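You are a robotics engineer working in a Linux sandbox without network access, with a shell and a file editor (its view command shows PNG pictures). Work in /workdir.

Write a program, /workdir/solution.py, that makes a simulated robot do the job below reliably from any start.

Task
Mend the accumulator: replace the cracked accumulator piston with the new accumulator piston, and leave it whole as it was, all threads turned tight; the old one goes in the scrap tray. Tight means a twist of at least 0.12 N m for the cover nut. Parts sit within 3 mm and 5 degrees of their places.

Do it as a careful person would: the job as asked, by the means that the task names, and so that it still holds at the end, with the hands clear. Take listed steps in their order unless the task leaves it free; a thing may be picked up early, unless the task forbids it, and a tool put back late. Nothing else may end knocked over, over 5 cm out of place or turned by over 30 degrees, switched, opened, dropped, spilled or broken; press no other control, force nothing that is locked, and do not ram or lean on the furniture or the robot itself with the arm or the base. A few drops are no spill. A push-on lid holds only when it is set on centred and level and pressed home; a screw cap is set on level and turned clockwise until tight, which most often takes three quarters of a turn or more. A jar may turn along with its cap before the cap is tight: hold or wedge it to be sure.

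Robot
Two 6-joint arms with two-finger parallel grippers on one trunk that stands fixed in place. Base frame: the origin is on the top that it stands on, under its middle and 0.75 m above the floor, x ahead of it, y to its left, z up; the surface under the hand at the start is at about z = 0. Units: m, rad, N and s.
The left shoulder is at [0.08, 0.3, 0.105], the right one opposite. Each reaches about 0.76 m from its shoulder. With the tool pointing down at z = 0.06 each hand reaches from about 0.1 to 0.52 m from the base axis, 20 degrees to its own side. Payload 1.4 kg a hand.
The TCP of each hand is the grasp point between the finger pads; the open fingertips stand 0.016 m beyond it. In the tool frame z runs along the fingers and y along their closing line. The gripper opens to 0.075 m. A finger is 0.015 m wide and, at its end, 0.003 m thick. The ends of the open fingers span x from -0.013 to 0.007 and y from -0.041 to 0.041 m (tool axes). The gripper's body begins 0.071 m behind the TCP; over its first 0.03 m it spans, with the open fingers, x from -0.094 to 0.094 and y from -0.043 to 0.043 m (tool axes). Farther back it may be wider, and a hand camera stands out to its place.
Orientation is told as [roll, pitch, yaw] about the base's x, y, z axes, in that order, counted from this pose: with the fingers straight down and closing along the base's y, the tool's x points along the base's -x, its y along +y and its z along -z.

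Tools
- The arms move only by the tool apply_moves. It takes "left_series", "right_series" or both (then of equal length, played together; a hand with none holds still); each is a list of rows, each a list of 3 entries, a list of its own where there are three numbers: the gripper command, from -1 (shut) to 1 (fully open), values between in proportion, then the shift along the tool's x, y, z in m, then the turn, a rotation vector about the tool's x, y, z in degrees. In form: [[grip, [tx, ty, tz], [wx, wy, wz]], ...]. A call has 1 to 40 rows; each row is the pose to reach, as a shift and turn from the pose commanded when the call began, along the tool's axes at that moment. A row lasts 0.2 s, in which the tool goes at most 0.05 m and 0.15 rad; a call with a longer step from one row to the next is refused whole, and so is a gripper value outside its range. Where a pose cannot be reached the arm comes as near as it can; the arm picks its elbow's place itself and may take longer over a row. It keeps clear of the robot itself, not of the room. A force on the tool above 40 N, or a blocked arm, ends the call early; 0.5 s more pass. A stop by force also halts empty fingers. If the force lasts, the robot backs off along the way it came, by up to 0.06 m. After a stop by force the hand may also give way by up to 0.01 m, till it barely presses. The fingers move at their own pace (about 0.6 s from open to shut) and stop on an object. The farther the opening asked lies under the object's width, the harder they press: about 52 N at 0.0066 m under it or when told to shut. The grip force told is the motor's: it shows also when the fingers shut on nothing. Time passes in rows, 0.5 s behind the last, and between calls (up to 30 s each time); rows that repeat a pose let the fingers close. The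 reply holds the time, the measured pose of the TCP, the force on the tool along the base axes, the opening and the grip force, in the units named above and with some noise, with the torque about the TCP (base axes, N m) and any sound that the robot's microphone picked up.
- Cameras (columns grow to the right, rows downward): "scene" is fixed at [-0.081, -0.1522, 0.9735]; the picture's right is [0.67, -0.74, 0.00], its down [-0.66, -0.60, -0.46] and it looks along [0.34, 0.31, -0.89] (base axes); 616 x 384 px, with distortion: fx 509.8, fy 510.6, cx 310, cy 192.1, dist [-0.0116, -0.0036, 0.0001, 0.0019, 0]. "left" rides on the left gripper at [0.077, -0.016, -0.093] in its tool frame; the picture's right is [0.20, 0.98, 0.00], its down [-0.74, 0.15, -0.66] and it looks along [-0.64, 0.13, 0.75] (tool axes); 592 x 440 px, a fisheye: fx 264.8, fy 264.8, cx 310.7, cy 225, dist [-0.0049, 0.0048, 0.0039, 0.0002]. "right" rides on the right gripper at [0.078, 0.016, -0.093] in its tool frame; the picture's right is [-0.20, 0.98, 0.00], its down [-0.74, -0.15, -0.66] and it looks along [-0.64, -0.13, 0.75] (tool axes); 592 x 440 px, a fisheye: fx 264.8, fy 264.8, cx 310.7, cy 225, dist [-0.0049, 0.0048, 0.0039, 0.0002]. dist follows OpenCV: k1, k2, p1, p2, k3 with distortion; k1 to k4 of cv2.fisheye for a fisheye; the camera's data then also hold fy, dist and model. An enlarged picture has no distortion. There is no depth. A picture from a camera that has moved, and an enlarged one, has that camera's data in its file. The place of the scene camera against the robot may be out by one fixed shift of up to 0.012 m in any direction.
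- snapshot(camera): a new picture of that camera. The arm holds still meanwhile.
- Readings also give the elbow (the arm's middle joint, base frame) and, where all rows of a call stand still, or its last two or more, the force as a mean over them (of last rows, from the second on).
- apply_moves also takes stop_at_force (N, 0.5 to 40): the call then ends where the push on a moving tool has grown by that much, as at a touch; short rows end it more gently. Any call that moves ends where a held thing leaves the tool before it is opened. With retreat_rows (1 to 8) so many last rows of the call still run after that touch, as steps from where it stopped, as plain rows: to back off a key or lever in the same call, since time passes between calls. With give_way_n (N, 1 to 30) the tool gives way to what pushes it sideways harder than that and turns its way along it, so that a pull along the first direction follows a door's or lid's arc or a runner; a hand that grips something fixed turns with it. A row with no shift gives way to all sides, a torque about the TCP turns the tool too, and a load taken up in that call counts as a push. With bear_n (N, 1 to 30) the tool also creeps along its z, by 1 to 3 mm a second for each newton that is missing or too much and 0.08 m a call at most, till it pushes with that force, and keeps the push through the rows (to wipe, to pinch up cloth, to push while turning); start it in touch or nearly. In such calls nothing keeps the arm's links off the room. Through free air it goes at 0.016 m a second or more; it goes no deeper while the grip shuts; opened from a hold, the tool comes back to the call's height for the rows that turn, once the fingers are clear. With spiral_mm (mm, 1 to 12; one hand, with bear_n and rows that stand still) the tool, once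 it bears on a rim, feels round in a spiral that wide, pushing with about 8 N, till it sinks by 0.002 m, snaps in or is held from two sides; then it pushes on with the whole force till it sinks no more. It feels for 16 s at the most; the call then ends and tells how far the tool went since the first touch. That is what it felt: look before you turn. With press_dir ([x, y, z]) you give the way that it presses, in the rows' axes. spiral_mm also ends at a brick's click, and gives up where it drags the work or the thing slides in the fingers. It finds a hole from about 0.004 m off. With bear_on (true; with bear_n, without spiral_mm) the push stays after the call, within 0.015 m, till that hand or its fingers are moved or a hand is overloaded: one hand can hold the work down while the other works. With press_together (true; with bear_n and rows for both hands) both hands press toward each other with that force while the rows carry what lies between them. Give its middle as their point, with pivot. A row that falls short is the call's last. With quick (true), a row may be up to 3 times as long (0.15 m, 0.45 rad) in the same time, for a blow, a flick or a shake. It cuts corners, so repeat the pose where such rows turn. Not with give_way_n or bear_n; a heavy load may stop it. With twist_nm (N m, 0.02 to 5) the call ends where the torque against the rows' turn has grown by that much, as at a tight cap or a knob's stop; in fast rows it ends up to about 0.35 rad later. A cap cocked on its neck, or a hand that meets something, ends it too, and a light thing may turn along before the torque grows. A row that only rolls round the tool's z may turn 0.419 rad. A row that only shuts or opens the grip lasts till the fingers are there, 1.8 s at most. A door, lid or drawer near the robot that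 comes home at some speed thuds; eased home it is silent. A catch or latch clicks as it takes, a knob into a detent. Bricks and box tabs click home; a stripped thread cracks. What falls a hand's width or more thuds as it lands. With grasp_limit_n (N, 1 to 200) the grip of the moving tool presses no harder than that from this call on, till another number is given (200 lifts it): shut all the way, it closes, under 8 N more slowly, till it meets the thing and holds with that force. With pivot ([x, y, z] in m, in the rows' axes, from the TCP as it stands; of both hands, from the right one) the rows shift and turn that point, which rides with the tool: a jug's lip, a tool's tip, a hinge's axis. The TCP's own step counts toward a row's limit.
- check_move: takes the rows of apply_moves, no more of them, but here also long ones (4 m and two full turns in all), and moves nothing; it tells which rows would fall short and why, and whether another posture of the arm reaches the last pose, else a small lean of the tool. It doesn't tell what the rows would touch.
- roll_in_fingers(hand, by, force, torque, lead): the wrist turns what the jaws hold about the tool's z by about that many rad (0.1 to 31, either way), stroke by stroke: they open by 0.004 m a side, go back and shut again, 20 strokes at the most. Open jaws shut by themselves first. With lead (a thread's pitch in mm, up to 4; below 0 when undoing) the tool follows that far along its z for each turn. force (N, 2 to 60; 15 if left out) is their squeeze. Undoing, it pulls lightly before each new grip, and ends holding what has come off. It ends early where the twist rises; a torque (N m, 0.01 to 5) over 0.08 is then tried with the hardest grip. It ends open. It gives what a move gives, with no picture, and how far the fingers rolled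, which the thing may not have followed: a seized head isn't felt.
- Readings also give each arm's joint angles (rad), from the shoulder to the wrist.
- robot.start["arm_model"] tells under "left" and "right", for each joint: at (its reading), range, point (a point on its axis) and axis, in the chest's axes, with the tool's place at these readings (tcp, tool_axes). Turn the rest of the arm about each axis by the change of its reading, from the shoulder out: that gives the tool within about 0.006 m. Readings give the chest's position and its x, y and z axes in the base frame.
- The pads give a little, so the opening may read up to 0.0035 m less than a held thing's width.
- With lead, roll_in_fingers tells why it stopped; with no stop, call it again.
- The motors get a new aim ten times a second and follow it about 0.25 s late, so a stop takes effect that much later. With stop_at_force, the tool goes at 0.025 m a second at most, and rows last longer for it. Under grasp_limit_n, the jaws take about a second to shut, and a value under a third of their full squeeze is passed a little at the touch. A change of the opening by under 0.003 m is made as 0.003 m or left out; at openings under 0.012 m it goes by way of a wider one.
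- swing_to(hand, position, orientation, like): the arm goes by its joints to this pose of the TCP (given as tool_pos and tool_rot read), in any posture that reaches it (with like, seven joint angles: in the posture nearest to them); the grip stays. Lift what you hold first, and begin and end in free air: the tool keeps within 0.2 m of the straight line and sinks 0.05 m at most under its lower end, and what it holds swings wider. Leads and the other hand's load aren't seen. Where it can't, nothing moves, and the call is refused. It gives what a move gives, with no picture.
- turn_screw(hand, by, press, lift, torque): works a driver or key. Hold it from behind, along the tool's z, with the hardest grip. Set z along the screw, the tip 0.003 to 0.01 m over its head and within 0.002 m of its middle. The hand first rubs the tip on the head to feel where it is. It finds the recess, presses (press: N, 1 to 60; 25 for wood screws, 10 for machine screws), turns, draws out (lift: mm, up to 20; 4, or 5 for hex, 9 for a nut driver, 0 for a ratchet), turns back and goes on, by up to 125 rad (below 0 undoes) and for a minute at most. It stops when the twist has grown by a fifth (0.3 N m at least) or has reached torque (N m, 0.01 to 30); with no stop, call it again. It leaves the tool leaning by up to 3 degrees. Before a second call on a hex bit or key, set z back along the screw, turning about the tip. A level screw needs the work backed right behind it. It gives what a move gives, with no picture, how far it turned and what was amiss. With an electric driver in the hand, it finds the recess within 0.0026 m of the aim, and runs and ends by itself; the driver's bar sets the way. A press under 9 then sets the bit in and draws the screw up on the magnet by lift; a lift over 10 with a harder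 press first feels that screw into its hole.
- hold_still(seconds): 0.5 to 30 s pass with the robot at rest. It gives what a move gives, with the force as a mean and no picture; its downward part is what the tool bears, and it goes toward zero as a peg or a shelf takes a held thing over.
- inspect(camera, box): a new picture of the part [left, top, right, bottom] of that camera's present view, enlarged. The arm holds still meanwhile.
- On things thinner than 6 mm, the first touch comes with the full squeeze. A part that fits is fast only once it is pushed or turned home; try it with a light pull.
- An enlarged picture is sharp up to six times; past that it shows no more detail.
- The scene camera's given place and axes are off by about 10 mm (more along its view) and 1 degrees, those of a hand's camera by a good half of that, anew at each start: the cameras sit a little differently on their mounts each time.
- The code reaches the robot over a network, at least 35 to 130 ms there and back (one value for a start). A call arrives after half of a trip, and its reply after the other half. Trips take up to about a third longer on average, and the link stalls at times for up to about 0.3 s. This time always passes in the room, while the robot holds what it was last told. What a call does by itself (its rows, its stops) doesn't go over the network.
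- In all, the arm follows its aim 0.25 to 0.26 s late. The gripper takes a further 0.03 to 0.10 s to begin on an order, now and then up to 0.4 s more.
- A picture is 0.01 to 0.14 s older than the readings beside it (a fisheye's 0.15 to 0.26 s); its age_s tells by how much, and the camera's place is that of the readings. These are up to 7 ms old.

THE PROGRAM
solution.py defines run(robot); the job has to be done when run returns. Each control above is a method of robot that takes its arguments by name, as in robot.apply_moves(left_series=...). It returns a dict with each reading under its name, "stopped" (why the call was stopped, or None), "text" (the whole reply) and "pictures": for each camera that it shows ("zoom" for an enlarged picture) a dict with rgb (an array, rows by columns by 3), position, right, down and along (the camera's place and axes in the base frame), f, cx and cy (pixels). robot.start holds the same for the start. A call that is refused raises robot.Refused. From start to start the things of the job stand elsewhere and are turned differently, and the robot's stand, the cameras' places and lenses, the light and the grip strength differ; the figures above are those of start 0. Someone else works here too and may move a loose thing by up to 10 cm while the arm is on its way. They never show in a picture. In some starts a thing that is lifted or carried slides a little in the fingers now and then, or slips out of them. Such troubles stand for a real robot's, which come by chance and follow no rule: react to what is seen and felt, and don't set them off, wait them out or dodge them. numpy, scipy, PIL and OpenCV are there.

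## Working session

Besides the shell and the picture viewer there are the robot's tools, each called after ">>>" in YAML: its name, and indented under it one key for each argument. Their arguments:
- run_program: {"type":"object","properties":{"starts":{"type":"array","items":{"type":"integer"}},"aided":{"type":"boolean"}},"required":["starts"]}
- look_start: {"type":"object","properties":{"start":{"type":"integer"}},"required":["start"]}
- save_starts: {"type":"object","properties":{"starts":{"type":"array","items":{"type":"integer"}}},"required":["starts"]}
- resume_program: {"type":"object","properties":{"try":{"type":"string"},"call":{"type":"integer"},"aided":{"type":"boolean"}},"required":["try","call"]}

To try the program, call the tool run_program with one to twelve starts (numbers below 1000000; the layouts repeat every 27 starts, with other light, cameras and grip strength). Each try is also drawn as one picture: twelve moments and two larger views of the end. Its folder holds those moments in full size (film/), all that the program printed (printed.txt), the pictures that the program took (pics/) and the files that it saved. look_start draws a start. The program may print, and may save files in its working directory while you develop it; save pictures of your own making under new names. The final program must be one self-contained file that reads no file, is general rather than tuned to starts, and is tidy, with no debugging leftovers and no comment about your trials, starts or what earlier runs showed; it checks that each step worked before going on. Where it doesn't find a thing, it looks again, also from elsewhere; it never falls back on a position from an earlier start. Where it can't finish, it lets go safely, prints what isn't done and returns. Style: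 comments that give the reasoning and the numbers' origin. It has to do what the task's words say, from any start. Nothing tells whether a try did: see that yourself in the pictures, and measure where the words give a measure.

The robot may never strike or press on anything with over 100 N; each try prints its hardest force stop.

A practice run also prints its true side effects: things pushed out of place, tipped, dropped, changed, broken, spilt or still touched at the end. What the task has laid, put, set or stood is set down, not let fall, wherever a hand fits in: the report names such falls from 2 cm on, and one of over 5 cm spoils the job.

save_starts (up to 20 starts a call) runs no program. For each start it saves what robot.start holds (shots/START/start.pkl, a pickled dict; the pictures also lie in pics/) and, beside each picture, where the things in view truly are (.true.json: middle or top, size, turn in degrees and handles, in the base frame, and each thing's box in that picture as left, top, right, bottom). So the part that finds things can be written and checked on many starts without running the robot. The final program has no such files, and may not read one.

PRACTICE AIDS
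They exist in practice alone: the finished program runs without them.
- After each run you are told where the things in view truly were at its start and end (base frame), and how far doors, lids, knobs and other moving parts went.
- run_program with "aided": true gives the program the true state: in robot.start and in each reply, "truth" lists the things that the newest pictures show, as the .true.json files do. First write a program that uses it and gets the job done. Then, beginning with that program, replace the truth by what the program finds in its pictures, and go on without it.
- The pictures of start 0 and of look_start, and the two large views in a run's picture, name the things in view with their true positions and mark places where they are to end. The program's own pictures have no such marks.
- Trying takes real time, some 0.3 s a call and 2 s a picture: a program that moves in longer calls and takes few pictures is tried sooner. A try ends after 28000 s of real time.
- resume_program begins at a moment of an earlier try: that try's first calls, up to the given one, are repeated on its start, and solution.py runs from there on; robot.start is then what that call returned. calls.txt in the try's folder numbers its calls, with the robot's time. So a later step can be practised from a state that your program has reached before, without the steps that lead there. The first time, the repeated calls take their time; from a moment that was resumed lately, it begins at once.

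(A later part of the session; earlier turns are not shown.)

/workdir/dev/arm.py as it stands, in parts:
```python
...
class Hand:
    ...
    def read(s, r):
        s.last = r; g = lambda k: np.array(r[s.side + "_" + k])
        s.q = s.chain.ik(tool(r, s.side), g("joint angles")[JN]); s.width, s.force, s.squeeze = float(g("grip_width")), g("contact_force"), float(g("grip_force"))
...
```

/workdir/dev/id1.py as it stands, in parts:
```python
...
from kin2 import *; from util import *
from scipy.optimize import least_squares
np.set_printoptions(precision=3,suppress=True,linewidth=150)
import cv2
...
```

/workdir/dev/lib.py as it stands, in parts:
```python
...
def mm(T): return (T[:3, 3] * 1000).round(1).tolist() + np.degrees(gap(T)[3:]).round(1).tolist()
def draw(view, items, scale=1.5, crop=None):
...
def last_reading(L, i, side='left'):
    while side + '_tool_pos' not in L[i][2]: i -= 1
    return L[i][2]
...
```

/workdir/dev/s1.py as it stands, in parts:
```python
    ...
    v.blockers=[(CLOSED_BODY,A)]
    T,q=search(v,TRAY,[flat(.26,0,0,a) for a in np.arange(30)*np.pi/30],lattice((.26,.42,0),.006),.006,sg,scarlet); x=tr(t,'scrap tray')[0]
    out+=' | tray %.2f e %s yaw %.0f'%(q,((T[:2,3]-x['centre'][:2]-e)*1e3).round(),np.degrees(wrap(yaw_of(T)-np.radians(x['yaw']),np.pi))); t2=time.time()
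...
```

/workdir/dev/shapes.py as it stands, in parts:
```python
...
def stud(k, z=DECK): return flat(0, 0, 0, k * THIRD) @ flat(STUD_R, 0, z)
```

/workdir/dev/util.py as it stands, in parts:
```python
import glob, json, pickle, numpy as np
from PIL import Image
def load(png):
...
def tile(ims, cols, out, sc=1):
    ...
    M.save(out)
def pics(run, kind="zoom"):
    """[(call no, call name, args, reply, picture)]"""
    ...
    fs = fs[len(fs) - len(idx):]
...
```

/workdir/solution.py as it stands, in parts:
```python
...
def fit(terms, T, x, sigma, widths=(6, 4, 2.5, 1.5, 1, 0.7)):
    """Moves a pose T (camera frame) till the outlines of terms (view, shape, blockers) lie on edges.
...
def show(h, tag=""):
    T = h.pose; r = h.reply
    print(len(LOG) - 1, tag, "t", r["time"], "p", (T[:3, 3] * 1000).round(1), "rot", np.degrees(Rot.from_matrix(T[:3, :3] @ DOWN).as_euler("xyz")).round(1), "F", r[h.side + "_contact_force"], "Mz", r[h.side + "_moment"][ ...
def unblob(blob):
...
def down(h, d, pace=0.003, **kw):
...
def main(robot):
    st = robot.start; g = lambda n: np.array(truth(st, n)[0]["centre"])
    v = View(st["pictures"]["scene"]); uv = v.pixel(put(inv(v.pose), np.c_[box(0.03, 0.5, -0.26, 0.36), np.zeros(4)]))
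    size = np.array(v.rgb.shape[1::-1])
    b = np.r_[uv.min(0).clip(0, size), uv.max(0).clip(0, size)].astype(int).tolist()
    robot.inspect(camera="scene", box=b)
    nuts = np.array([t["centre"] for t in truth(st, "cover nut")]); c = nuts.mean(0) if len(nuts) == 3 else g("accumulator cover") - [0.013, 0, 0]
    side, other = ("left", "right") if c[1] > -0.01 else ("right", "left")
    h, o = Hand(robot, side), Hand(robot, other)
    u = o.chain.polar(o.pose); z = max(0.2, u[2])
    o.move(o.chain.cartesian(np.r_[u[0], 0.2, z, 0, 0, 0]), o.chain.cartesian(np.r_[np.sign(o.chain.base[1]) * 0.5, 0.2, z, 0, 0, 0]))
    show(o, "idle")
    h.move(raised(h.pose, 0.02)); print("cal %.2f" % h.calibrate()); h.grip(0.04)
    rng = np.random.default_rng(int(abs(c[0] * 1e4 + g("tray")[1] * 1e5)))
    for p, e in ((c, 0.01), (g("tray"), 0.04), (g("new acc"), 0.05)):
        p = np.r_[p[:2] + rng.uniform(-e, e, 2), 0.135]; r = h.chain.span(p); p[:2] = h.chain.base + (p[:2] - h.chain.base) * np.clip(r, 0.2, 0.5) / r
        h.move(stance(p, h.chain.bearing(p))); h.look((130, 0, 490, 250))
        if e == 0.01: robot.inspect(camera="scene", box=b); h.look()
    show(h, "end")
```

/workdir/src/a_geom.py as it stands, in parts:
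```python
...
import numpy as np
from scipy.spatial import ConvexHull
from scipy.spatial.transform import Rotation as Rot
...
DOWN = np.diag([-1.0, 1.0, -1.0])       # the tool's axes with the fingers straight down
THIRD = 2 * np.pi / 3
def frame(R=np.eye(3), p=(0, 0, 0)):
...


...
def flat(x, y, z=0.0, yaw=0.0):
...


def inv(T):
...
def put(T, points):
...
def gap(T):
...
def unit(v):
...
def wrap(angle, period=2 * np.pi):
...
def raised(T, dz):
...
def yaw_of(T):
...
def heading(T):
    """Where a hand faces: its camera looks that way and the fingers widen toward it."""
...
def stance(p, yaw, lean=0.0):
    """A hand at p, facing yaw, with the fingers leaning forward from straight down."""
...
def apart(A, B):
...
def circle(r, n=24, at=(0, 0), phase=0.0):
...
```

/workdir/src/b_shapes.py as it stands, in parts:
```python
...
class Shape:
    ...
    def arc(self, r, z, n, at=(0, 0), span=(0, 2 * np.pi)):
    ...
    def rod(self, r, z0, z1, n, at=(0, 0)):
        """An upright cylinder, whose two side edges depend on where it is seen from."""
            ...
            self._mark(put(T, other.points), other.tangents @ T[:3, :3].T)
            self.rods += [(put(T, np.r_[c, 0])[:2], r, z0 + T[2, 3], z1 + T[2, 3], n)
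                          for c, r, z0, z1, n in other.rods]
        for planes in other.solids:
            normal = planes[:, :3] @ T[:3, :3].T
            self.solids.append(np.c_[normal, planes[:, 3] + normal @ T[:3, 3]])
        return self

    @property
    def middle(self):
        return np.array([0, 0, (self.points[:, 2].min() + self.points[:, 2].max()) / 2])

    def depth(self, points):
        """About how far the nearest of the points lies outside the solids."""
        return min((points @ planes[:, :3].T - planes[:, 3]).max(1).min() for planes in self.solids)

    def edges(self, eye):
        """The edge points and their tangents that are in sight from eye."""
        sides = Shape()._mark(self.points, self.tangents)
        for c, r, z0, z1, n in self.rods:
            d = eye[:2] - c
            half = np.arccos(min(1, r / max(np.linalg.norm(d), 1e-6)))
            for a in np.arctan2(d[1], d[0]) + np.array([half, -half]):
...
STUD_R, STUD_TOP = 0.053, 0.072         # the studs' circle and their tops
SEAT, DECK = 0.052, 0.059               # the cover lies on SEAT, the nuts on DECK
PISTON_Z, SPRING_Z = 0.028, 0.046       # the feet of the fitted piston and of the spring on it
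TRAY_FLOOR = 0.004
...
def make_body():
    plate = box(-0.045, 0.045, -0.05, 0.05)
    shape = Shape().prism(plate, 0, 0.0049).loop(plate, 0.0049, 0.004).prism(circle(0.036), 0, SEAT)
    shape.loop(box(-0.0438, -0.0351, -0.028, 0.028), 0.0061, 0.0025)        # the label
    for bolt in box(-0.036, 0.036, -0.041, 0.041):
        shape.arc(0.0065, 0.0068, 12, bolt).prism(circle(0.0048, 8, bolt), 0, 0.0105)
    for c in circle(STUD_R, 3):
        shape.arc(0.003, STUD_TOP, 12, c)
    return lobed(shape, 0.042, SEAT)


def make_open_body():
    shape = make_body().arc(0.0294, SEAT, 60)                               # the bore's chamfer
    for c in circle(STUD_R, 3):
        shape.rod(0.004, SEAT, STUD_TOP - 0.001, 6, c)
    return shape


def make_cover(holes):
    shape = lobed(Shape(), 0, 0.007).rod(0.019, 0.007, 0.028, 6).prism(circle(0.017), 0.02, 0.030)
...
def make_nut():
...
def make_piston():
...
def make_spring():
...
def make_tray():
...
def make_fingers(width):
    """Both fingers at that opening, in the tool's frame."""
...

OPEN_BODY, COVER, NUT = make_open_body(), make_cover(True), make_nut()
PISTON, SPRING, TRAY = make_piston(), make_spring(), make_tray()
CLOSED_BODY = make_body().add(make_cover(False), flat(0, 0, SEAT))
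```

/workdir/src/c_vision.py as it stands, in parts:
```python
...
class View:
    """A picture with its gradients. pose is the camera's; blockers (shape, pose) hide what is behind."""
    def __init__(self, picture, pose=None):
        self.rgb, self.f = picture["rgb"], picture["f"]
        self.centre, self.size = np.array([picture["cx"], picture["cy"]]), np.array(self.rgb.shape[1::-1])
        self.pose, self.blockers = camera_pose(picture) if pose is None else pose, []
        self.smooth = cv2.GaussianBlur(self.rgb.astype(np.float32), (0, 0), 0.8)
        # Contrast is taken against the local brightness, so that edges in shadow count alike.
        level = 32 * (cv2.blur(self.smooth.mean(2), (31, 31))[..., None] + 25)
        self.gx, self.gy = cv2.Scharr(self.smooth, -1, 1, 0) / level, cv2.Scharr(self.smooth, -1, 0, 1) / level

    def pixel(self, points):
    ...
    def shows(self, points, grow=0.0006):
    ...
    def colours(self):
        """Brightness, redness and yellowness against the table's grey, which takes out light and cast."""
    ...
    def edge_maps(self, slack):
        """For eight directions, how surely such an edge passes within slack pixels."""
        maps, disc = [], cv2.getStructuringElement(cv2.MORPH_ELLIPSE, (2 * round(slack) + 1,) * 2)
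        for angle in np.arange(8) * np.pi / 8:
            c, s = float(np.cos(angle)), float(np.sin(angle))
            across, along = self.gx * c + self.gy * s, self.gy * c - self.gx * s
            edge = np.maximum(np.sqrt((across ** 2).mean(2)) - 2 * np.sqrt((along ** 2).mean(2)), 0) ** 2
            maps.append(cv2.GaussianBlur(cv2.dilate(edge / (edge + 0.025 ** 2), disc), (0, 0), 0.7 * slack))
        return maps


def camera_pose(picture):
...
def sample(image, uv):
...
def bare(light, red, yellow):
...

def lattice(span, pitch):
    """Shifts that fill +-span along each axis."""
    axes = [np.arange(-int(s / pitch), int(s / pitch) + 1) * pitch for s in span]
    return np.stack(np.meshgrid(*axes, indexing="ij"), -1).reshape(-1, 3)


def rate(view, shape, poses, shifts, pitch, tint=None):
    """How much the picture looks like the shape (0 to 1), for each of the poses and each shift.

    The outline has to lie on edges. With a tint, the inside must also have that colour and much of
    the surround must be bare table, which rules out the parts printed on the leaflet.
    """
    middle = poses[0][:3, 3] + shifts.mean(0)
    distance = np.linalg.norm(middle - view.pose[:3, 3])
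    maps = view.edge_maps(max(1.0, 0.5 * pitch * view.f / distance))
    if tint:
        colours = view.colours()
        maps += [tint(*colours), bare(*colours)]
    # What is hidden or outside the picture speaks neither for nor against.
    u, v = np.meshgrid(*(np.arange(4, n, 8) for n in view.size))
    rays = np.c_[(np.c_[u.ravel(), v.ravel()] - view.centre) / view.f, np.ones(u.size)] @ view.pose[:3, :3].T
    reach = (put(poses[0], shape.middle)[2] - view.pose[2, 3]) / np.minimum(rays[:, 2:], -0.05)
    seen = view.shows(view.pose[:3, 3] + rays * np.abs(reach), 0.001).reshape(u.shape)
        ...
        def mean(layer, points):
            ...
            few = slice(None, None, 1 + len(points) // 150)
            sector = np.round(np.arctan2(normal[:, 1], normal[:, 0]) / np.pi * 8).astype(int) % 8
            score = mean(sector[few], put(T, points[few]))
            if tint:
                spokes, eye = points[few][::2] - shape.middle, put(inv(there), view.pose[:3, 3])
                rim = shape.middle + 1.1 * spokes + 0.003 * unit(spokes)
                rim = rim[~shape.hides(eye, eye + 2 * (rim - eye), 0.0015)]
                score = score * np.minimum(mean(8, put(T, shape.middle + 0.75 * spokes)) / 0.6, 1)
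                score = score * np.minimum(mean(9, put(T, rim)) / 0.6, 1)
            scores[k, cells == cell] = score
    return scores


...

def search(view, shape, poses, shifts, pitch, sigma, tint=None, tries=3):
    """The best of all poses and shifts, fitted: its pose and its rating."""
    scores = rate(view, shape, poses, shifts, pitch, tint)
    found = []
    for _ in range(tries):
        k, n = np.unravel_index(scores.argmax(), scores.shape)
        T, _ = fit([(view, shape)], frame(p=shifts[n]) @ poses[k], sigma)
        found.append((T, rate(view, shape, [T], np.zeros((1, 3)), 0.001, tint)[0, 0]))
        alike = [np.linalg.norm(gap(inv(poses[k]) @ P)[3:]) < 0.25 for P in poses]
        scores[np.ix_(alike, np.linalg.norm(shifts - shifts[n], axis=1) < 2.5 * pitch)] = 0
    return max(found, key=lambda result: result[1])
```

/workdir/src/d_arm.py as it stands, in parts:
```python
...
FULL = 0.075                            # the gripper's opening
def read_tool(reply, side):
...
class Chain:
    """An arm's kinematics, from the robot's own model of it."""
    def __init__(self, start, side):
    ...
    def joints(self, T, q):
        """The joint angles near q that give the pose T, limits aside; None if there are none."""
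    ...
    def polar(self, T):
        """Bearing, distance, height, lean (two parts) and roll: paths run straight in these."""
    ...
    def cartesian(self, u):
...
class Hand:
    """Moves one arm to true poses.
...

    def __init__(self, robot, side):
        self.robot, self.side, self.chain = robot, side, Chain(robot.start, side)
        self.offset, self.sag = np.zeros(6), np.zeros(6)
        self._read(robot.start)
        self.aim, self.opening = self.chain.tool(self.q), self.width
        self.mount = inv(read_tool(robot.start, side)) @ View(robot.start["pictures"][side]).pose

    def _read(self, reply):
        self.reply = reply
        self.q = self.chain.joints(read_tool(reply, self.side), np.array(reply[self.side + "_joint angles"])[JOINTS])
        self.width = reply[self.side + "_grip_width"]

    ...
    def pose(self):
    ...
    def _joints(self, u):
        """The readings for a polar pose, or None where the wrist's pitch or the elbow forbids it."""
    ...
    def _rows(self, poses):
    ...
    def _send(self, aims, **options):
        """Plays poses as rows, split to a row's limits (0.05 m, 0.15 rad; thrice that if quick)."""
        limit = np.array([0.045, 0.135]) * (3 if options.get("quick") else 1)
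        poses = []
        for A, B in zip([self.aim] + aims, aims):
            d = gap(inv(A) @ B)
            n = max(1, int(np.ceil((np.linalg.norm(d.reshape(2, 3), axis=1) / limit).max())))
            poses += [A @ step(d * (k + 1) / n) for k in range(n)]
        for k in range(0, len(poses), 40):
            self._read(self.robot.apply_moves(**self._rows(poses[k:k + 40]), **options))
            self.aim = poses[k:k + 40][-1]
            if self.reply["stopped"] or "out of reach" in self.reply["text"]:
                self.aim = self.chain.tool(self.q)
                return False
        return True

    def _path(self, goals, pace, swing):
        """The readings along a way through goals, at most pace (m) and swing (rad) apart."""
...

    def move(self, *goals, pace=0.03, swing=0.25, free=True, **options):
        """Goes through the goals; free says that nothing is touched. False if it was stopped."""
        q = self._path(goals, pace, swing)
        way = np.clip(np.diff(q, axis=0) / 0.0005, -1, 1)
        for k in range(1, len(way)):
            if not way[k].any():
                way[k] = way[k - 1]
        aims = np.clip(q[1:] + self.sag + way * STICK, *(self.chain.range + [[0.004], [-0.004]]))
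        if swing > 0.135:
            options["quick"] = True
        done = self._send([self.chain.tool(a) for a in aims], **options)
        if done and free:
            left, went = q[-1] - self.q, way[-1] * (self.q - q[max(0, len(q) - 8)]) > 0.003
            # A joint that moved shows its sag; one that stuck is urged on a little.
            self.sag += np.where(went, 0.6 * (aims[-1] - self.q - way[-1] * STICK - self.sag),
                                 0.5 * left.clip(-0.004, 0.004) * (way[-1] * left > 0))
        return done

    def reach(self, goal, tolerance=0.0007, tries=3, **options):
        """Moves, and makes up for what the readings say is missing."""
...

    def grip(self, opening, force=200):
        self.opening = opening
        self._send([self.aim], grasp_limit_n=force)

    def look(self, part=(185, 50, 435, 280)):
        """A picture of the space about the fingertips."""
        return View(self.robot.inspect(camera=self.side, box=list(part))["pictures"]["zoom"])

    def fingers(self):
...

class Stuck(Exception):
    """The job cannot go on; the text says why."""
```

```bash
cd /workdir && python3 - <<'EOF'
s=open('src/d_arm.py').read()
a=s.index('    def __init__(self, robot, side):\n        self.robot'); b=s.index('    def _read(self, reply):')
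s=s[:a]+'''    def __init__(self, robot, side):
        self.robot, self.side, self.chain = robot, side, Chain(robot.start, side)
        self.offset, self.sag = np.zeros(6), np.zeros(6)
        self._read(robot.start)
        self.aim, self.opening, self.adrift = self.chain.tool(self.q), self.width, False
        self.lens = robot.start["pictures"][side]
        self.mount = inv(read_tool(robot.start, side)) @ camera_pose(self.lens)

'''+s[b:]
s=s.replace('''                self.aim = self.chain.tool(self.q)
                return False
        return True
''','''                self.aim, self.adrift = self.chain.tool(self.q), True
                return False
        return True

    def settle(self):
        """Rows count from the commanded pose, which a stop leaves known only roughly: sets it anew."""
        if self.adrift:
            q = np.clip(self.q + self.sag, *(self.chain.range + [[0.004], [-0.004]]))
            aim = self.chain.tool(q)
            self._read(self.robot.swing_to(hand=self.side, position=aim[:3, 3].tolist(), like=np.insert(q, 2, 0).tolist(),
                                           orientation=Rot.from_matrix(aim[:3, :3] @ DOWN).as_euler("xyz").tolist()))
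            self.aim, self.adrift = aim, False
''')
a=s.index('    def move(self, *goals')
s=s[:a]+'''    def holds(self, T):
        """Whether the arm takes that pose just as it is, with no lean added."""
        return self._joints(self.chain.polar(T)) is not None

    def can(self, *goals):
        """Whether the way through the goals is in reach and clear of the robot itself."""
        try:
            q = self._path(goals, 0.05, 0.3)[1:]
        except Stuck:
            return False
        if ((q < self.chain.range[0]) | (q > self.chain.range[1])).any():
            return False
        rows = self._rows([self.chain.tool(a) for a in q[::-1 - len(q) // 40][::-1]])
        return "every row is in reach" in self.robot.check_move(**rows)["text"]

'''+s[a:]
a=s.index('    def look(self'); b=s.index('class Stuck')
s=s[:a]+'''    def correct(self, change):
        """Takes in that the hand truly lies at change @ pose."""
        self.offset = self.chain.joints(change @ self.pose, self.q + self.offset) - self.q

    def look(self, at, radius):
        """An enlarged picture of the space within radius of a point, by the fisheye's law."""
        d = put(inv(self.pose @ self.mount), at)
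        uv = self.lens["f"] * np.arctan2(np.linalg.norm(d[:2]), d[2]) * unit(d[:2]) + [self.lens["cx"], self.lens["cy"]]
        half, size = self.lens["f"] * np.arcsin(min(radius / np.linalg.norm(d), 0.6)), self.lens["rgb"].shape[1::-1]
        uv = np.clip(uv, half / 2, size - half / 2)
        part = np.clip([uv - half, uv + half], 0, size).astype(int).ravel().tolist()
        return View(self.robot.inspect(camera=self.side, box=part)["pictures"]["zoom"], self.pose @ self.mount)

    def calibrate(self):
        """The camera's given place is up to 15 mm off; the fingers that it sees tell where it is."""
        terms = []
        for opening in (FULL, 0.040, 0.014):
            self.grip(opening)
            view = self.look(put(self.pose, (-0.004, 0, -0.006)), 0.05)
            view.pose = self.mount
            terms.append((view, make_fingers(self.width)))
        return self.calibrated(terms)

    def calibrated(self, terms):
        shifts = lattice([0.02] * 3, 0.0013)
        scores = sum(rate(view, shape, [np.eye(4)], shifts, 0.0013)[0] for view, shape in terms)
        tool, match = fit(terms, np.eye(4), [0.008] * 3 + [0.006] * 3, frame(p=shifts[scores.argmax()]))
        self.mount = inv(tool) @ self.mount
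        return match


'''+s[b:]
open('src/d_arm.py','w').write(s)
EOF
cat > dev/s2.py <<'EOF'
exec(open('/workdir/dev/lib.py').read())
import time
ims=[]
for s in (0,1,2,3,5,8,9,10,13,16,18,19):
    L,P=pics(f'runs/019_start{s}'); st=pickle.load(open(f'shots/{s}/start.pkl','rb')); side='right' if s in(10,19) else 'left'
    h=Hand.__new__(Hand); M=h.mount=inv(read_tool(st,side))@camera_pose(st['pictures'][side]); terms=[]
    for k in (1,2,3):
        i,p=P[k]; r=last_reading(L,i,side); terms.append((View(p,M),make_fingers(r[side+'_grip_width'])))
        if k==1: print('   cam vs start',np.abs(gap(inv(M)@inv(read_tool(r,side))@camera_pose(p))).max().round(4),end=' ')
    t0=time.time(); q=h.calibrated(terms); print(s,'%.2f'%q,mm(h.mount@inv(M)),((h.mount-M)[:3,3]*1e3).round(1),'%.1f s'%(time.time()-t0))
    v=terms[1][0]; v.pose=h.mount
    if s in (16,3,10): ims.append(draw(v,[(terms[1][1],np.eye(4),(0,255,0))],1))
tile(ims,3,'v/a.png')
EOF
python3 dev/s2.py
```

```text
   cam vs start 0.0007 0 0.97 [0.2, -0.3, 3.3, -0.0, 0.0, 0.3] [0.3 0.  3.3] 1.2 s
   cam vs start 0.0014 1 0.95 [-3.0, -1.5, -3.0, -0.7, -0.0, 0.2] [-2.9 -2.4 -2.8] 1.3 s
   cam vs start 0.0012 2 0.99 [4.6, -1.3, -2.8, -0.2, 0.0, 0.4] [ 4.6 -1.1 -2.7] 1.3 s
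   cam vs start 0.0008 3 0.94 [6.0, 2.2, -4.2, -0.1, 0.4, -0.1] [ 5.4  1.9 -4.7] 1.4 s
   cam vs start 0.0003 5 0.96 [-7.5, 2.6, 7.8, -0.3, -0.1, 0.1] [-7.3  2.3  7.9] 1.3 s
   cam vs start 0.0014 8 0.96 [-4.6, 10.4, 5.2, 0.1, -0.1, -0.2] [-4.5 10.3  5.3] 1.4 s
   cam vs start 0.0007 9 1.00 [-4.9, -1.3, 7.8, -0.9, -0.4, 0.5] [-4.2 -2.1  8.5] 1.3 s
   cam vs start 0.0011 10 0.95 [-3.3, 2.1, 6.4, -0.8, -0.4, -0.1] [-2.7  0.6  6.7] 1.3 s
   cam vs start 0.0008 13 0.96 [-5.1, -2.3, 11.6, -0.0, -0.3, -0.0] [-4.5 -2.3 12. ] 1.3 s
   cam vs start 0.0007 16 0.99 [-4.9, 1.2, 18.1, -0.1, 0.2, -0.0] [-5.2  1.  17.9] 1.2 s
   cam vs start 0.0012 18 0.95 [-7.2, 5.0, 9.0, -0.1, -0.3, -0.3] [-6.7  4.5  9.4] 1.0 s
   cam vs start 0.0011 19 0.98 [-3.3, 5.2, -4.2, 0.2, -0.0, -0.4] [-3.2  5.  -4.1] 1.1 s
```

View /workdir/v/a.png

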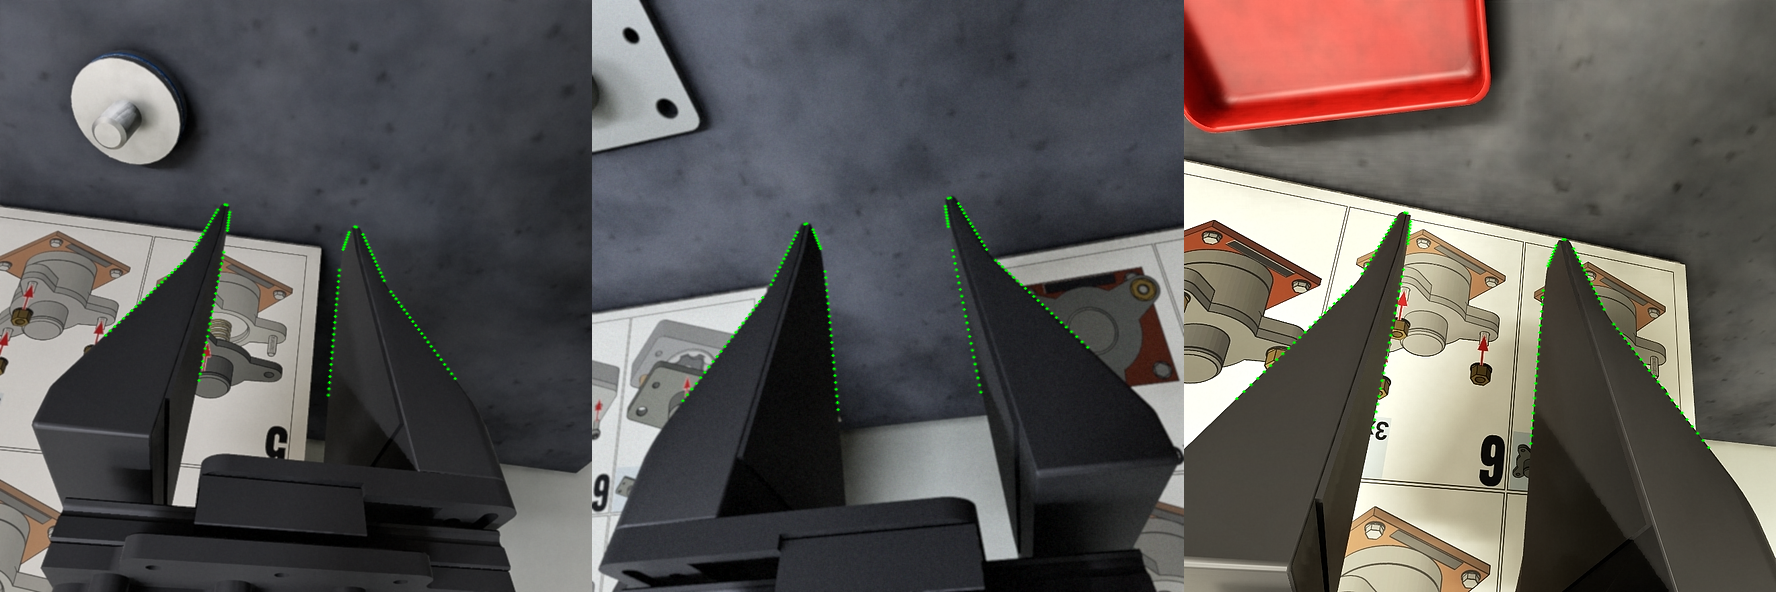

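```bash
cd /workdir && python3 - <<'EOF'
s=open('src/d_arm.py').read()
s=s.replace('''        return self.calibrated(terms)

    def calibrated(self, terms):
        shifts = lattice([0.02] * 3, 0.0013)
        scores = sum(rate(view, shape, [np.eye(4)], shifts, 0.0013)[0] for view, shape in terms)''','''        shifts = lattice([0.028] * 3, 0.0014)
        scores = sum(rate(view, shape, [np.eye(4)], shifts, 0.0014)[0] for view, shape in terms)''').replace("up to 15 mm off","up to 20 mm off")
s=s.replace('''        self.mount = inv(tool) @ self.mount
        return match
''','''        say("calibrate %.2f" % match, mm(tool))  #D
        if match > 0.8:
            self.mount = inv(tool) @ self.mount
        return match > 0.8
''')
open('src/d_arm.py','w').write(s)
s=open('src/c_vision.py').read()
s=s.replace('def rate(view, shape, poses, shifts, pitch, tint=None):','def rate(view, shape, poses, shifts, pitch, tint=None, alone=True):')
s=s.replace('''With a tint, the inside must also have that colour and much of
    the surround must be bare table, which rules out the parts printed on the leaflet.''','''With a tint, the inside must also have that colour, and round a
    thing that stands alone there must be bare table, which rules out the leaflet's prints of it.''')
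s=s.replace("score = score * np.minimum(mean(9, put(T, rim)) / 0.6, 1)","score = score * (np.minimum(mean(9, put(T, rim)) / 0.6, 1) if alone else 1)")
s=s.replace("sigma, tint=None, tries=3):","sigma, tint=None, alone=True, tries=3):").replace("scores = rate(view, shape, poses, shifts, pitch, tint)","scores = rate(view, shape, poses, shifts, pitch, tint, alone)").replace("0.001, tint)[0, 0]","0.001, tint, alone)[0, 0]")
s=s.replace("        self.smooth = cv2","        self.maps = {}\n        self.smooth = cv2")
s=s.replace('''        maps, disc = [], cv2''','''        if slack in self.maps:
            return list(self.maps[slack])
        maps, disc = self.maps.setdefault(slack, []), cv2''').replace("0.7 * slack))\n        return maps","0.7 * slack))\n        return list(maps)")
s=s.replace("view.edge_maps(max(1.0, 0.5 * pitch * view.f / distance))","view.edge_maps(max(1.0, round(pitch * view.f / distance) / 2))")
open('src/c_vision.py','w').write(s)
s=open('src/b_shapes.py').read()
s=s.replace('''def make_open_body():
    shape = make_body().arc(0.0294, SEAT, 60)                               # the bore's chamfer
    for c in circle(STUD_R, 3):
        shape.rod(0.004, SEAT, STUD_TOP - 0.001, 6, c)
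    return shape


''','')
s=s.replace("shape.arc(0.003, STUD_TOP, 12, c)","shape.arc(0.003, STUD_TOP, 12, c).rod(0.004, SEAT, STUD_TOP - 0.001, 6, c)")
s=s.replace('''OPEN_BODY, COVER, NUT = make_open_body(), make_cover(True), make_nut()
PISTON, SPRING, TRAY = make_piston(), make_spring(), make_tray()
''','''COVER, NUT, PISTON, SPRING, TRAY = make_cover(True), make_nut(), make_piston(), make_spring(), make_tray()
OPEN_BODY = make_body().arc(0.0294, SEAT, 60)                               # with the bore's chamfer
''')
s=s.replace('''    def depth(self, points):
        """About how far the nearest of the points lies outside the solids."""
        return min((points @ planes[:, :3].T - planes[:, 3]).max(1).min() for planes in self.solids)''','''    @property
    def radius(self):
        return np.linalg.norm(self.points[:, :2], axis=1).max()

    def distance(self, points):
        """About how far each point lies outside the solids."""
        return np.min([(points @ planes[:, :3].T - planes[:, 3]).max(1) for planes in self.solids], axis=0)''')
s=s.replace('''COVER, NUT, PISTON''','''def hand_points(width):
    """Points on the fingers' outer edges and on the underside of the gripper's body (its given span)."""
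    u = np.linspace(0, 1, 9)[:, None]
    edges = [(1 - u) * (x0, width / 2 + 0.003, 0.016) + u * (x1, width / 2 + 0.025, -0.056)
             for x0, x1 in ((0.007, 0.007), (-0.007, -0.069))]
    body = lattice((0.094, 0.047, 0), 0.0155) + (0, 0, -0.071)
    return np.concatenate(edges + [edge * (1, -1, 1) for edge in edges] + [body])


COVER, NUT, PISTON''',1)
open('src/b_shapes.py','w').write(s)
s=open('src/c_vision.py').read()
a=s.index('def lattice'); b=s.index('def rate')
lat=s[a:b]; open('src/c_vision.py','w').write(s[:a]+s[b:])
s=open('src/a_geom.py').read()
s=s.replace("from scipy.spatial import","from scipy.optimize import least_squares\nfrom scipy.spatial import")
open('src/a_geom.py','w').write(s.rstrip('\n')+'\n\n\n'+lat.rstrip('\n')+'\n')
EOF
cat > src/e_bench.py <<'EOF'


# ---------------------------------------------------------------- the things, and where they are

TRAVEL = 0.098          # what moves about stays this high: 16 mm over the accumulator's top
TIP = 0.016             # the fingertips stand this far beyond the TCP
# How far a fit may move a thing from its guess: shifts (m), tilts and turn (rad).
STANDING = (0.005, 0.005, 0.003, 0.015, 0.015, 0.15)
SIGHTED = (0.005, 0.005, 0.005, 0.02, 0.02, 0.02)
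GRIPPED = (0.0015, 0.0015, 0.003, 0.03, 0.03, 0.08)
SEATED = (0.0006, 0.0006, 0.002, 0.01, 0.01, 0.15)
SEEN = 0.45             # things rate 0.6 to 0.95, look-alikes and bare table under 0.3


class Thing:
    """A loose thing. It looks the same after a turn by period (0 if it is round).

    It is taken with the TCP grip above its foot, from that opening, and then reads width. seat is
    its place in the accumulator's frame. pose is where it was last seen, None if never.
    """

    def __init__(self, name, shape, tint, period, grip=0.0, opening=0.0, width=(0, 0), seat=None):
        self.name, self.shape, self.tint, self.period = name, shape, tint, period
        self.grip, self.opening, self.width, self.seat = grip, opening, width, seat
        self.pose, self.fitted = None, seat is not None

    def turns(self, T):
        """T and its turns, so close that the outline moves by little more than a search's pitch."""
        n = int(np.ceil(self.period * self.shape.radius / (1.5 * self.pitch)))
        return [T @ flat(0, 0, 0, wrap(k * self.period / n, self.period)) for k in range(n)] or [T]

    @property
    def pitch(self):
        return max(0.0015, 0.08 * self.shape.radius)


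class Bench:
    """What is known of the work place, and the looks that keep it true.

    The accumulator is bolted down, so its pose (base) fixes the frame of all other poses.
    """

    def __init__(self, robot):
        self.robot, self.hand, self.base = robot, None, None
        # The grips leave the fingertips 3 to 4 mm above whatever lies round each fitted part. The
        # widths are the parts' own, less up to 3.5 mm for the pads; a nut may be held by its flange.
        self.nuts = [Thing("cover nut", NUT, brass, np.pi / 3, 0.0195, 0.028, (0.0115, 0.0195),
                           flat(*c, DECK)) for c in circle(STUD_R, 3)]
        self.cover = Thing("cover", COVER, grey, THIRD, 0.027, 0.056, (0.034, 0.040), flat(0, 0, SEAT))
        self.spring = Thing("spring", SPRING, brass, 0, 0.028, 0.044, (0.020, 0.026), flat(0, 0, SPRING_Z))
        self.old, self.new = (Thing(name + " piston", PISTON, tint, 0, 0.043, 0.040, (0.012, 0.0175), flat(0, 0, PISTON_Z))
                              for name, tint in (("cracked", brown), ("new", white)))
        self.new.fitted = False
        self.tray = Thing("scrap tray", TRAY, scarlet, np.pi)
        self.things = self.nuts + [self.cover, self.spring, self.old, self.new, self.tray]
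        self.load, self.held = None, None       # the thing in the fingers, and its pose in the tool's frame
        self.cells = lattice((0.3, 0.6, 0), 0.005) + (0.3, 0, 0)
        self.bare = np.zeros(len(self.cells), bool)

    @property
    def body(self):
        return CLOSED_BODY if self.cover.fitted else OPEN_BODY

    def solids(self, *but):
        """Shape and pose of all that stands about, save the things named."""
        found = [] if self.body in but else [(self.body, self.base)]
        return found + [(t.shape, t.pose) for t in self.things if t.pose is not None and t is not self.load
                        and t not in but and not (t is self.cover and t.fitted)]

    def dress(self, view, *but):
        """Tells a hand camera's view where it is and what stands in its way."""
        pose = self.hand.pose
        view.pose, view.blockers = pose @ self.hand.mount, self.solids(*but) + [(make_fingers(self.hand.width), pose)]
        if self.load and self.load not in but:
            view.blockers.append((self.load.shape, pose @ self.held))
        return view

    def overview(self):
        """Finds accumulator, tray and new piston with the scene camera; False without the first."""
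        view = View(self.robot.snapshot(camera="scene")["pictures"]["scene"])
        area, level = (0.27, 0.42, 0), (0.005, 0.005, 0.002, 0.003, 0.003, 0.1)
        turns = [flat(0.28, 0, 0, yaw) for yaw in np.arange(60) * np.pi / 30]
        found, rating = search(view, CLOSED_BODY, turns, lattice((0.2, 0.36, 0), 0.005), 0.005, level, tries=4)
        say("scene acc %.2f" % rating, mm(found))  #D
        if rating < 0.55:
            return False
        self.move_base(flat(*found[:2, 3], 0, yaw_of(found)))
        view.blockers = [(CLOSED_BODY, self.base)]
        for thing, pitch in ((self.tray, 0.006), (self.new, 0.003)):
            found, rating = search(view, thing.shape, thing.turns(flat(0.28, 0)), lattice(area, pitch), pitch, level, thing.tint)
            say("scene", thing.name, "%.2f" % rating, mm(found))  #D
            if rating > 0.2:        # even a half-hidden thing tells where the hand should look first
                thing.pose = flat(*found[:2, 3], 0, yaw_of(found))
        return True

    def move_base(self, base):
        for thing in self.things:
            if thing.fitted:
                thing.pose = base @ thing.seat
            elif thing.pose is not None:
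                thing.pose = base @ inv(self.base) @ thing.pose
        self.base = base

    def anchor(self):
        """First sight of the accumulator from the hand, which may be 3 cm and some degrees off.

        Both the scene camera (by about 12 mm and 1 degree) and the joints (0.03 rad) are to blame,
        so the difference is shared between them in that proportion.
        """
        hand = self.hand
        view = self.dress(hand.look(put(self.base, (0, 0, 0.04)), 0.11), self.body, *self.nuts)
        turns = [self.base @ flat(0, 0, 0, yaw) for yaw in (-0.16, -0.08, 0, 0.08, 0.16)]
        seen, rating = search(view, self.body, turns, lattice((0.055, 0.055, 0.036), 0.004), 0.004,
                              (0.01, 0.01, 0.01, 0.06, 0.06, 0.06), tries=4)
        say("anchor %.2f" % rating, mm(inv(self.base) @ seen))  #D
        if rating < 0.5:
            return False
        from_tool = inv(hand.pose) @ seen

        def misfit(x):
            miss = gap(inv(self.base @ flat(x[6], x[7], 0, x[8])) @ hand.chain.tool(hand.q + x[:6]) @ from_tool)
            return np.r_[miss / ([0.0005] * 3 + [0.003] * 3), x / ([0.03] * 6 + [0.012, 0.012, 0.02])]

        x = least_squares(misfit, np.zeros(9), x_scale=0.01).x
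        hand.offset = x[:6]
        self.move_base(self.base @ flat(x[6], x[7], 0, x[8]))
        say("   offsets", x.round(3), mm(self.base))  #D
        return True

    def sight(self):
        """Looks at the accumulator, and corrects by it where the hand is and how it holds its load."""
        for _ in range(2):
            view = self.dress(self.hand.look(put(self.base, (0, 0, 0.05)), 0.075), self.body)
            for span, pitch, tries in ((0.005, 0.0025, 1), (0.027, 0.003, 3)):
                seen, rating = search(view, self.body, [self.base], lattice([span] * 3, pitch), pitch, SIGHTED, tries=tries)
                note("sight", rating, inv(self.base) @ seen)  #D
                if rating > 0.55:
                    self.hand.correct(self.base @ inv(seen))
                    if self.load:
                        self.measure(view)
                    return view
        raise Stuck("the accumulator cannot be made out")

    def measure(self, view):
        """Finds the load in the fingers anew: it may have slid, mostly along them."""
        pose, load = self.hand.pose, self.load
        shifts = lattice((0.003, 0, 0.009), 0.0015) @ pose[:3, :3].T
        seen, rating = search(self.dress(view, load), load.shape, [pose @ self.held], shifts, 0.0015, GRIPPED, tries=2)
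        note("held " + load.name, rating, inv(pose) @ seen @ frame(DOWN))  #D
        if rating > 0.35:
            self.held = inv(pose) @ seen

    def at_seat(self, view, thing, rise=0.0):
        """Whether the picture shows a part at its seat, or up to rise above it; notes its pose if so."""
        guess = self.base @ raised(thing.seat, rise / 2)
        tint = brass if thing.tint is brass else None
        seen, rating = search(self.dress(view, thing), thing.shape, thing.turns(guess) if tint else [guess],
                              lattice((0, 0, rise / 2 + 0.001), 0.001), 0.001, SEATED, tint, False, 2)
        note("seat " + thing.name, rating, inv(self.base @ thing.seat) @ seen)  #D
        off = gap(inv(guess) @ seen)
        if rating < SEEN or np.linalg.norm(off[:2]) > 0.003 or abs(off[2]) > rise / 2 + 0.0025:
            return False
        thing.pose = seen
        return True

    def spot(self, view, thing, around, spans):
        """Whether the picture shows a thing standing within one of the spans; notes its pose if so."""
        self.dress(view, thing)
        for span in spans:
            guess = flat(*around[:2], 0, 0 if thing.pose is None else yaw_of(thing.pose))
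            if span < 0.03:
                guess = thing.pose
            seen, rating = search(view, thing.shape, thing.turns(guess), lattice((span, span, 0), thing.pitch),
                                  thing.pitch, STANDING, thing.tint)
            note("spot %s %.0f" % (thing.name, span * 1000), rating, seen)  #D
            if rating > SEEN:
                thing.pose = seen
                return True
        return False

    def chart(self, view):
        """Notes which cells of the table a picture shows to be bare: its own grey, without edges."""
        near = np.linalg.norm(self.cells - view.pose[:3, 3], axis=1) < 0.36
        near[near] = self.dress(view).shows(self.cells[near], 0.004)
        edges = cv2.blur(np.sqrt((view.gx ** 2 + view.gy ** 2).mean(2)), (7, 7))
        uv = view.pixel(self.cells[near])[None]
        self.bare[near] = (sample(bare(*view.colours()), uv) > 0.5)[0] & (sample(edges, uv) < 0.035)[0]

    def room(self, thing, taken):
        """The best place to lay a part down, and how much table is left free round it there.

        It lies where the fingers can point straight down even after someone has moved it by 10 cm,
        and with 4.5 cm all round for the hand if that can be had; else as near as may be.
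        """
        grid = self.bare.reshape(-1, np.count_nonzero(self.cells[:, 0] == self.cells[0, 0])).astype(np.uint8)
        grid = cv2.medianBlur(grid, 3)              # single cells are only stains
        free = cv2.distanceTransform(np.pad(grid, 1), cv2.DIST_L2, 5)[1:-1, 1:-1].ravel() * 0.005
        for shape, T in self.solids(thing) + taken:
            tall = 0.015 * (shape is self.body)
            gaps = np.linalg.norm(self.cells[:, :2] - T[:2, 3], axis=1) - shape.radius - tall
            free = np.minimum(free, shape.distance(put(inv(T), self.cells)) if shape is TRAY else gaps)
        spare = np.minimum(free - thing.shape.radius, 0.045)
        span = np.linalg.norm(self.cells[:, :2] - self.hand.chain.base, axis=1)
        cost = 0.03 * np.linalg.norm(self.cells - self.base[:3, 3], axis=1) + 0.3 * np.maximum(np.abs(span - 0.29) - 0.06, 0)
        best = np.where((span > 0.19) & (span < 0.42) & (self.cells[:, 0] > 0.13), spare - cost, -1).argmax()
        return flat(*self.cells[best, :2]), spare[best]

    def clearance(self, T, opening, *but):
        """How near the hand at T comes to what stands about."""
        points = put(T, hand_points(opening))
        return min(shape.distance(put(inv(at), points)).min() for shape, at in self.solids(*but))
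EOF
cat > src/f_job.py <<'EOF'


# ---------------------------------------------------------------- the job

PITCH = 0.00125         # of the studs' thread
FREE = 0.067            # a nut's foot leaves the thread at this height, and still sits on the stud's plain tip
TWIST = 0.25            # N m: twice what is asked, since the reading is good to only about 0.1 N m
WRIST = 6.2             # N m per rad that the wrist's roll lags its aim (measured against a tight nut)


class Slipped(Exception):
    """The load has left the fingers."""


class Job(Bench):
    """The steps of the repair, all with one arm."""

    def __init__(self, robot):
        super().__init__(robot)
        self.places = {}

    # ---- getting about

    def go(self, *goals, **options):
        """A move through free air that has to arrive, load and all."""
        arrived = self.hand.move(*goals, **options)
        self.check_load()
        if not arrived:
            raise Stuck("the arm was stopped on its way: " + (self.hand.reply["stopped"] or "out of reach"))

    def check_load(self):
        if self.load and self.hand.width < self.load.width[0] - 0.002:
            self.load.pose = flat(*self.hand.pose[:2, 3], 0, yaw_of(self.hand.pose @ self.held))
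            self.load = None
            raise Slipped

    def height(self):
        """The TCP's height for travel."""
        return TRAVEL + (max(self.held[2, 3], TIP) if self.load else TIP)

    def route(self, goal):
        """Up, over and down; nearer than 0.2 m to its foot the arm has no room to roll the hand."""
        chain, z = self.hand.chain, self.height()
        a, b = chain.polar(self.hand.pose), chain.polar(goal)
        top = [np.r_[u[:2], max(z, u[2]), u[3:]] for u in (a, b)]
        wide = [np.r_[u[0], 0.2, u[2:]] for u in top if u[1] < 0.2]
        return [chain.cartesian(u) for u in top[:1] + wide + top[1:]] + [goal]

    def travel(self, goal):
        way = self.route(goal)
        if self.hand.adrift:
            self.go(way[0], pace=0.015)
            self.hand.settle()
        self.go(*way)

    def retract(self, hand, bearing=0.5):
        """Draws an arm in, 0.2 m from its foot and 0.2 m up, and turns it away from the middle."""
        u = hand.chain.polar(hand.pose)
        z, away = max(0.2, u[2]), bearing * np.sign(hand.chain.base[1])
        hand.move(*(hand.chain.cartesian(np.r_[b, r, z, 0, 0, roll])
                    for b, r, roll in ((u[0], u[1], u[5]), (u[0], 0.2, 0), (away, 0.2, 0))))

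    def vantage(self, p, z=0.135):
        """A pose over p, or as near as the arm goes with its fingers down; the camera looks ahead."""
        chain = self.hand.chain
        return chain.cartesian(np.r_[chain.bearing(p), np.clip(chain.span(p), 0.21, 0.44), max(z, self.height()), 0, 0, 0])

    def fan(self, spans, first):
        """Points across the bench in front of the arm, those near first ahead."""
        chain = self.hand.chain
        points = [chain.cartesian(np.r_[b * np.sign(chain.base[1]), r, 0, 0, 0, 0])[:3, 3]
                  for r in spans for b in np.arange(-1.3, 1.1, 0.16 / r)]
        return sorted((p for p in points if p[0] < 0.42), key=lambda p: np.linalg.norm(p[:2] - first[:2]))

    # ---- finding things

    def survey(self):
        """Finds the accumulator, picks the arm for it, and plans where each part is laid down."""
        hands = [Hand(self.robot, side) for side in ("left", "right")]
        for bearing in (0.5, 1.0, 0.0, None):
            if self.overview():
                break
            if bearing is None:
                raise Stuck("the accumulator is not to be seen")
            for hand in hands:
                self.retract(hand, bearing)
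        # The left arm has the free side of the bench, so it takes the job unless it is clearly farther.
        self.hand, idle = sorted(hands, key=lambda h: h.chain.span(self.base[:3, 3]) - 0.02 * (h.side == "left"))
        self.retract(idle)
        hand, centre = self.hand, self.base[:3, 3]
        for p in [hand.pose[:3, 3]] + self.fan([0.26], centre):
            self.travel(self.vantage(p, 0.15))
            if hand.calibrate():
                break
        else:
            raise Stuck("the hand's camera does not make out the fingers")
        hand.grip(self.cover.opening)
        for roll in (0, 0.6, -0.6):
            self.travel(self.vantage(centre, 0.15) @ flat(0, 0, 0, roll))
            if self.anchor():
                break
        else:
            raise Stuck("the accumulator cannot be made out")
        self.travel(self.vantage(self.base[:3, 3], 0.125))
        self.sight()
        for p in self.fan([0.29], centre):
            if hand.can(*self.route(self.vantage(p, 0.15))):
                self.travel(self.vantage(p, 0.15))
                self.chart(hand.look(p, 0.15))
                if self.plan() > 0.04:
                    break
        if self.plan() < 0.015:
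            raise Stuck("there is no room to lay the parts down")

    def plan(self):
        """Gives each part that comes off a place, the largest first; returns the least room."""
        self.places, least = {}, 1
        for thing in [self.cover, self.spring] + self.nuts:
            self.places[thing], spare = self.room(thing, [(t.shape, T) for t, T in self.places.items()])
            least = min(least, spare)
        say("plan %.3f" % least, [(T[:2, 3] * 1000).round().tolist() for T in self.places.values()])  #D
        return least

    def find(self, thing):
        """Looks for a thing where it last was, then 12 cm round that, then all over the bench."""
        last = self.base[:3, 3] if thing.pose is None else thing.pose[:3, 3]
        points = self.fan([0.23, 0.38], last)
        for k, p in enumerate(points if thing.pose is None else [last] + points):
            goal = self.vantage(p)
            if self.hand.can(*self.route(goal)):
                self.travel(goal)
                view = self.hand.look(np.r_[p[:2], 0], 0.12 + 0.5 * thing.shape.radius)
                if self.spot(view, thing, p, (0.02, 0.12) if p is last else (0.12,)):
                    return
        raise Stuck(f"the {thing.name} is not to be found")

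    # ---- taking things

    def stances(self, p, opening, thing, least=0.0, flats=None):
        """Poses for the hand at p that leave it room and are in reach, the most natural first.

        Far out the fingers have to lean. They lean about their closing line, so that they still
        lie flat against an upright part.
        """
        bearing, options = self.hand.chain.bearing(p), []
        for lean in (0, 0.12, 0.24, 0.36, 0.48, 0.6):
            for roll in np.arange(-3, 4) * np.pi / 6:
                yaw = bearing + roll + (0 if flats is None else wrap(flats - bearing - roll, np.pi / 3))
                T = stance(p, yaw, lean)
                room = self.clearance(T, opening, thing)
                if lean >= least and room > 0.002 and self.hand.holds(raised(T, 0.012)):
                    options.append((abs(yaw - bearing) + 5 * lean + 200 * max(0.012 - room, 0), yaw, lean))
        for _, yaw, lean in sorted(options):
            if self.hand.can(*self.route(stance(p, yaw, lean))):
                return yaw, lean
        raise Stuck(f"the hand cannot get at the {thing.name}")

    def shut(self, thing):
        """Closes on a part; False, with the fingers open again, if the width is not the part's."""
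        hand = self.hand
        hand.grip(0)
        say("   shut", thing.name, hand.width, hand.reply[hand.side + "_grip_force"])  #D
        if not thing.width[0] <= hand.width <= thing.width[1]:
            hand.grip(thing.opening)
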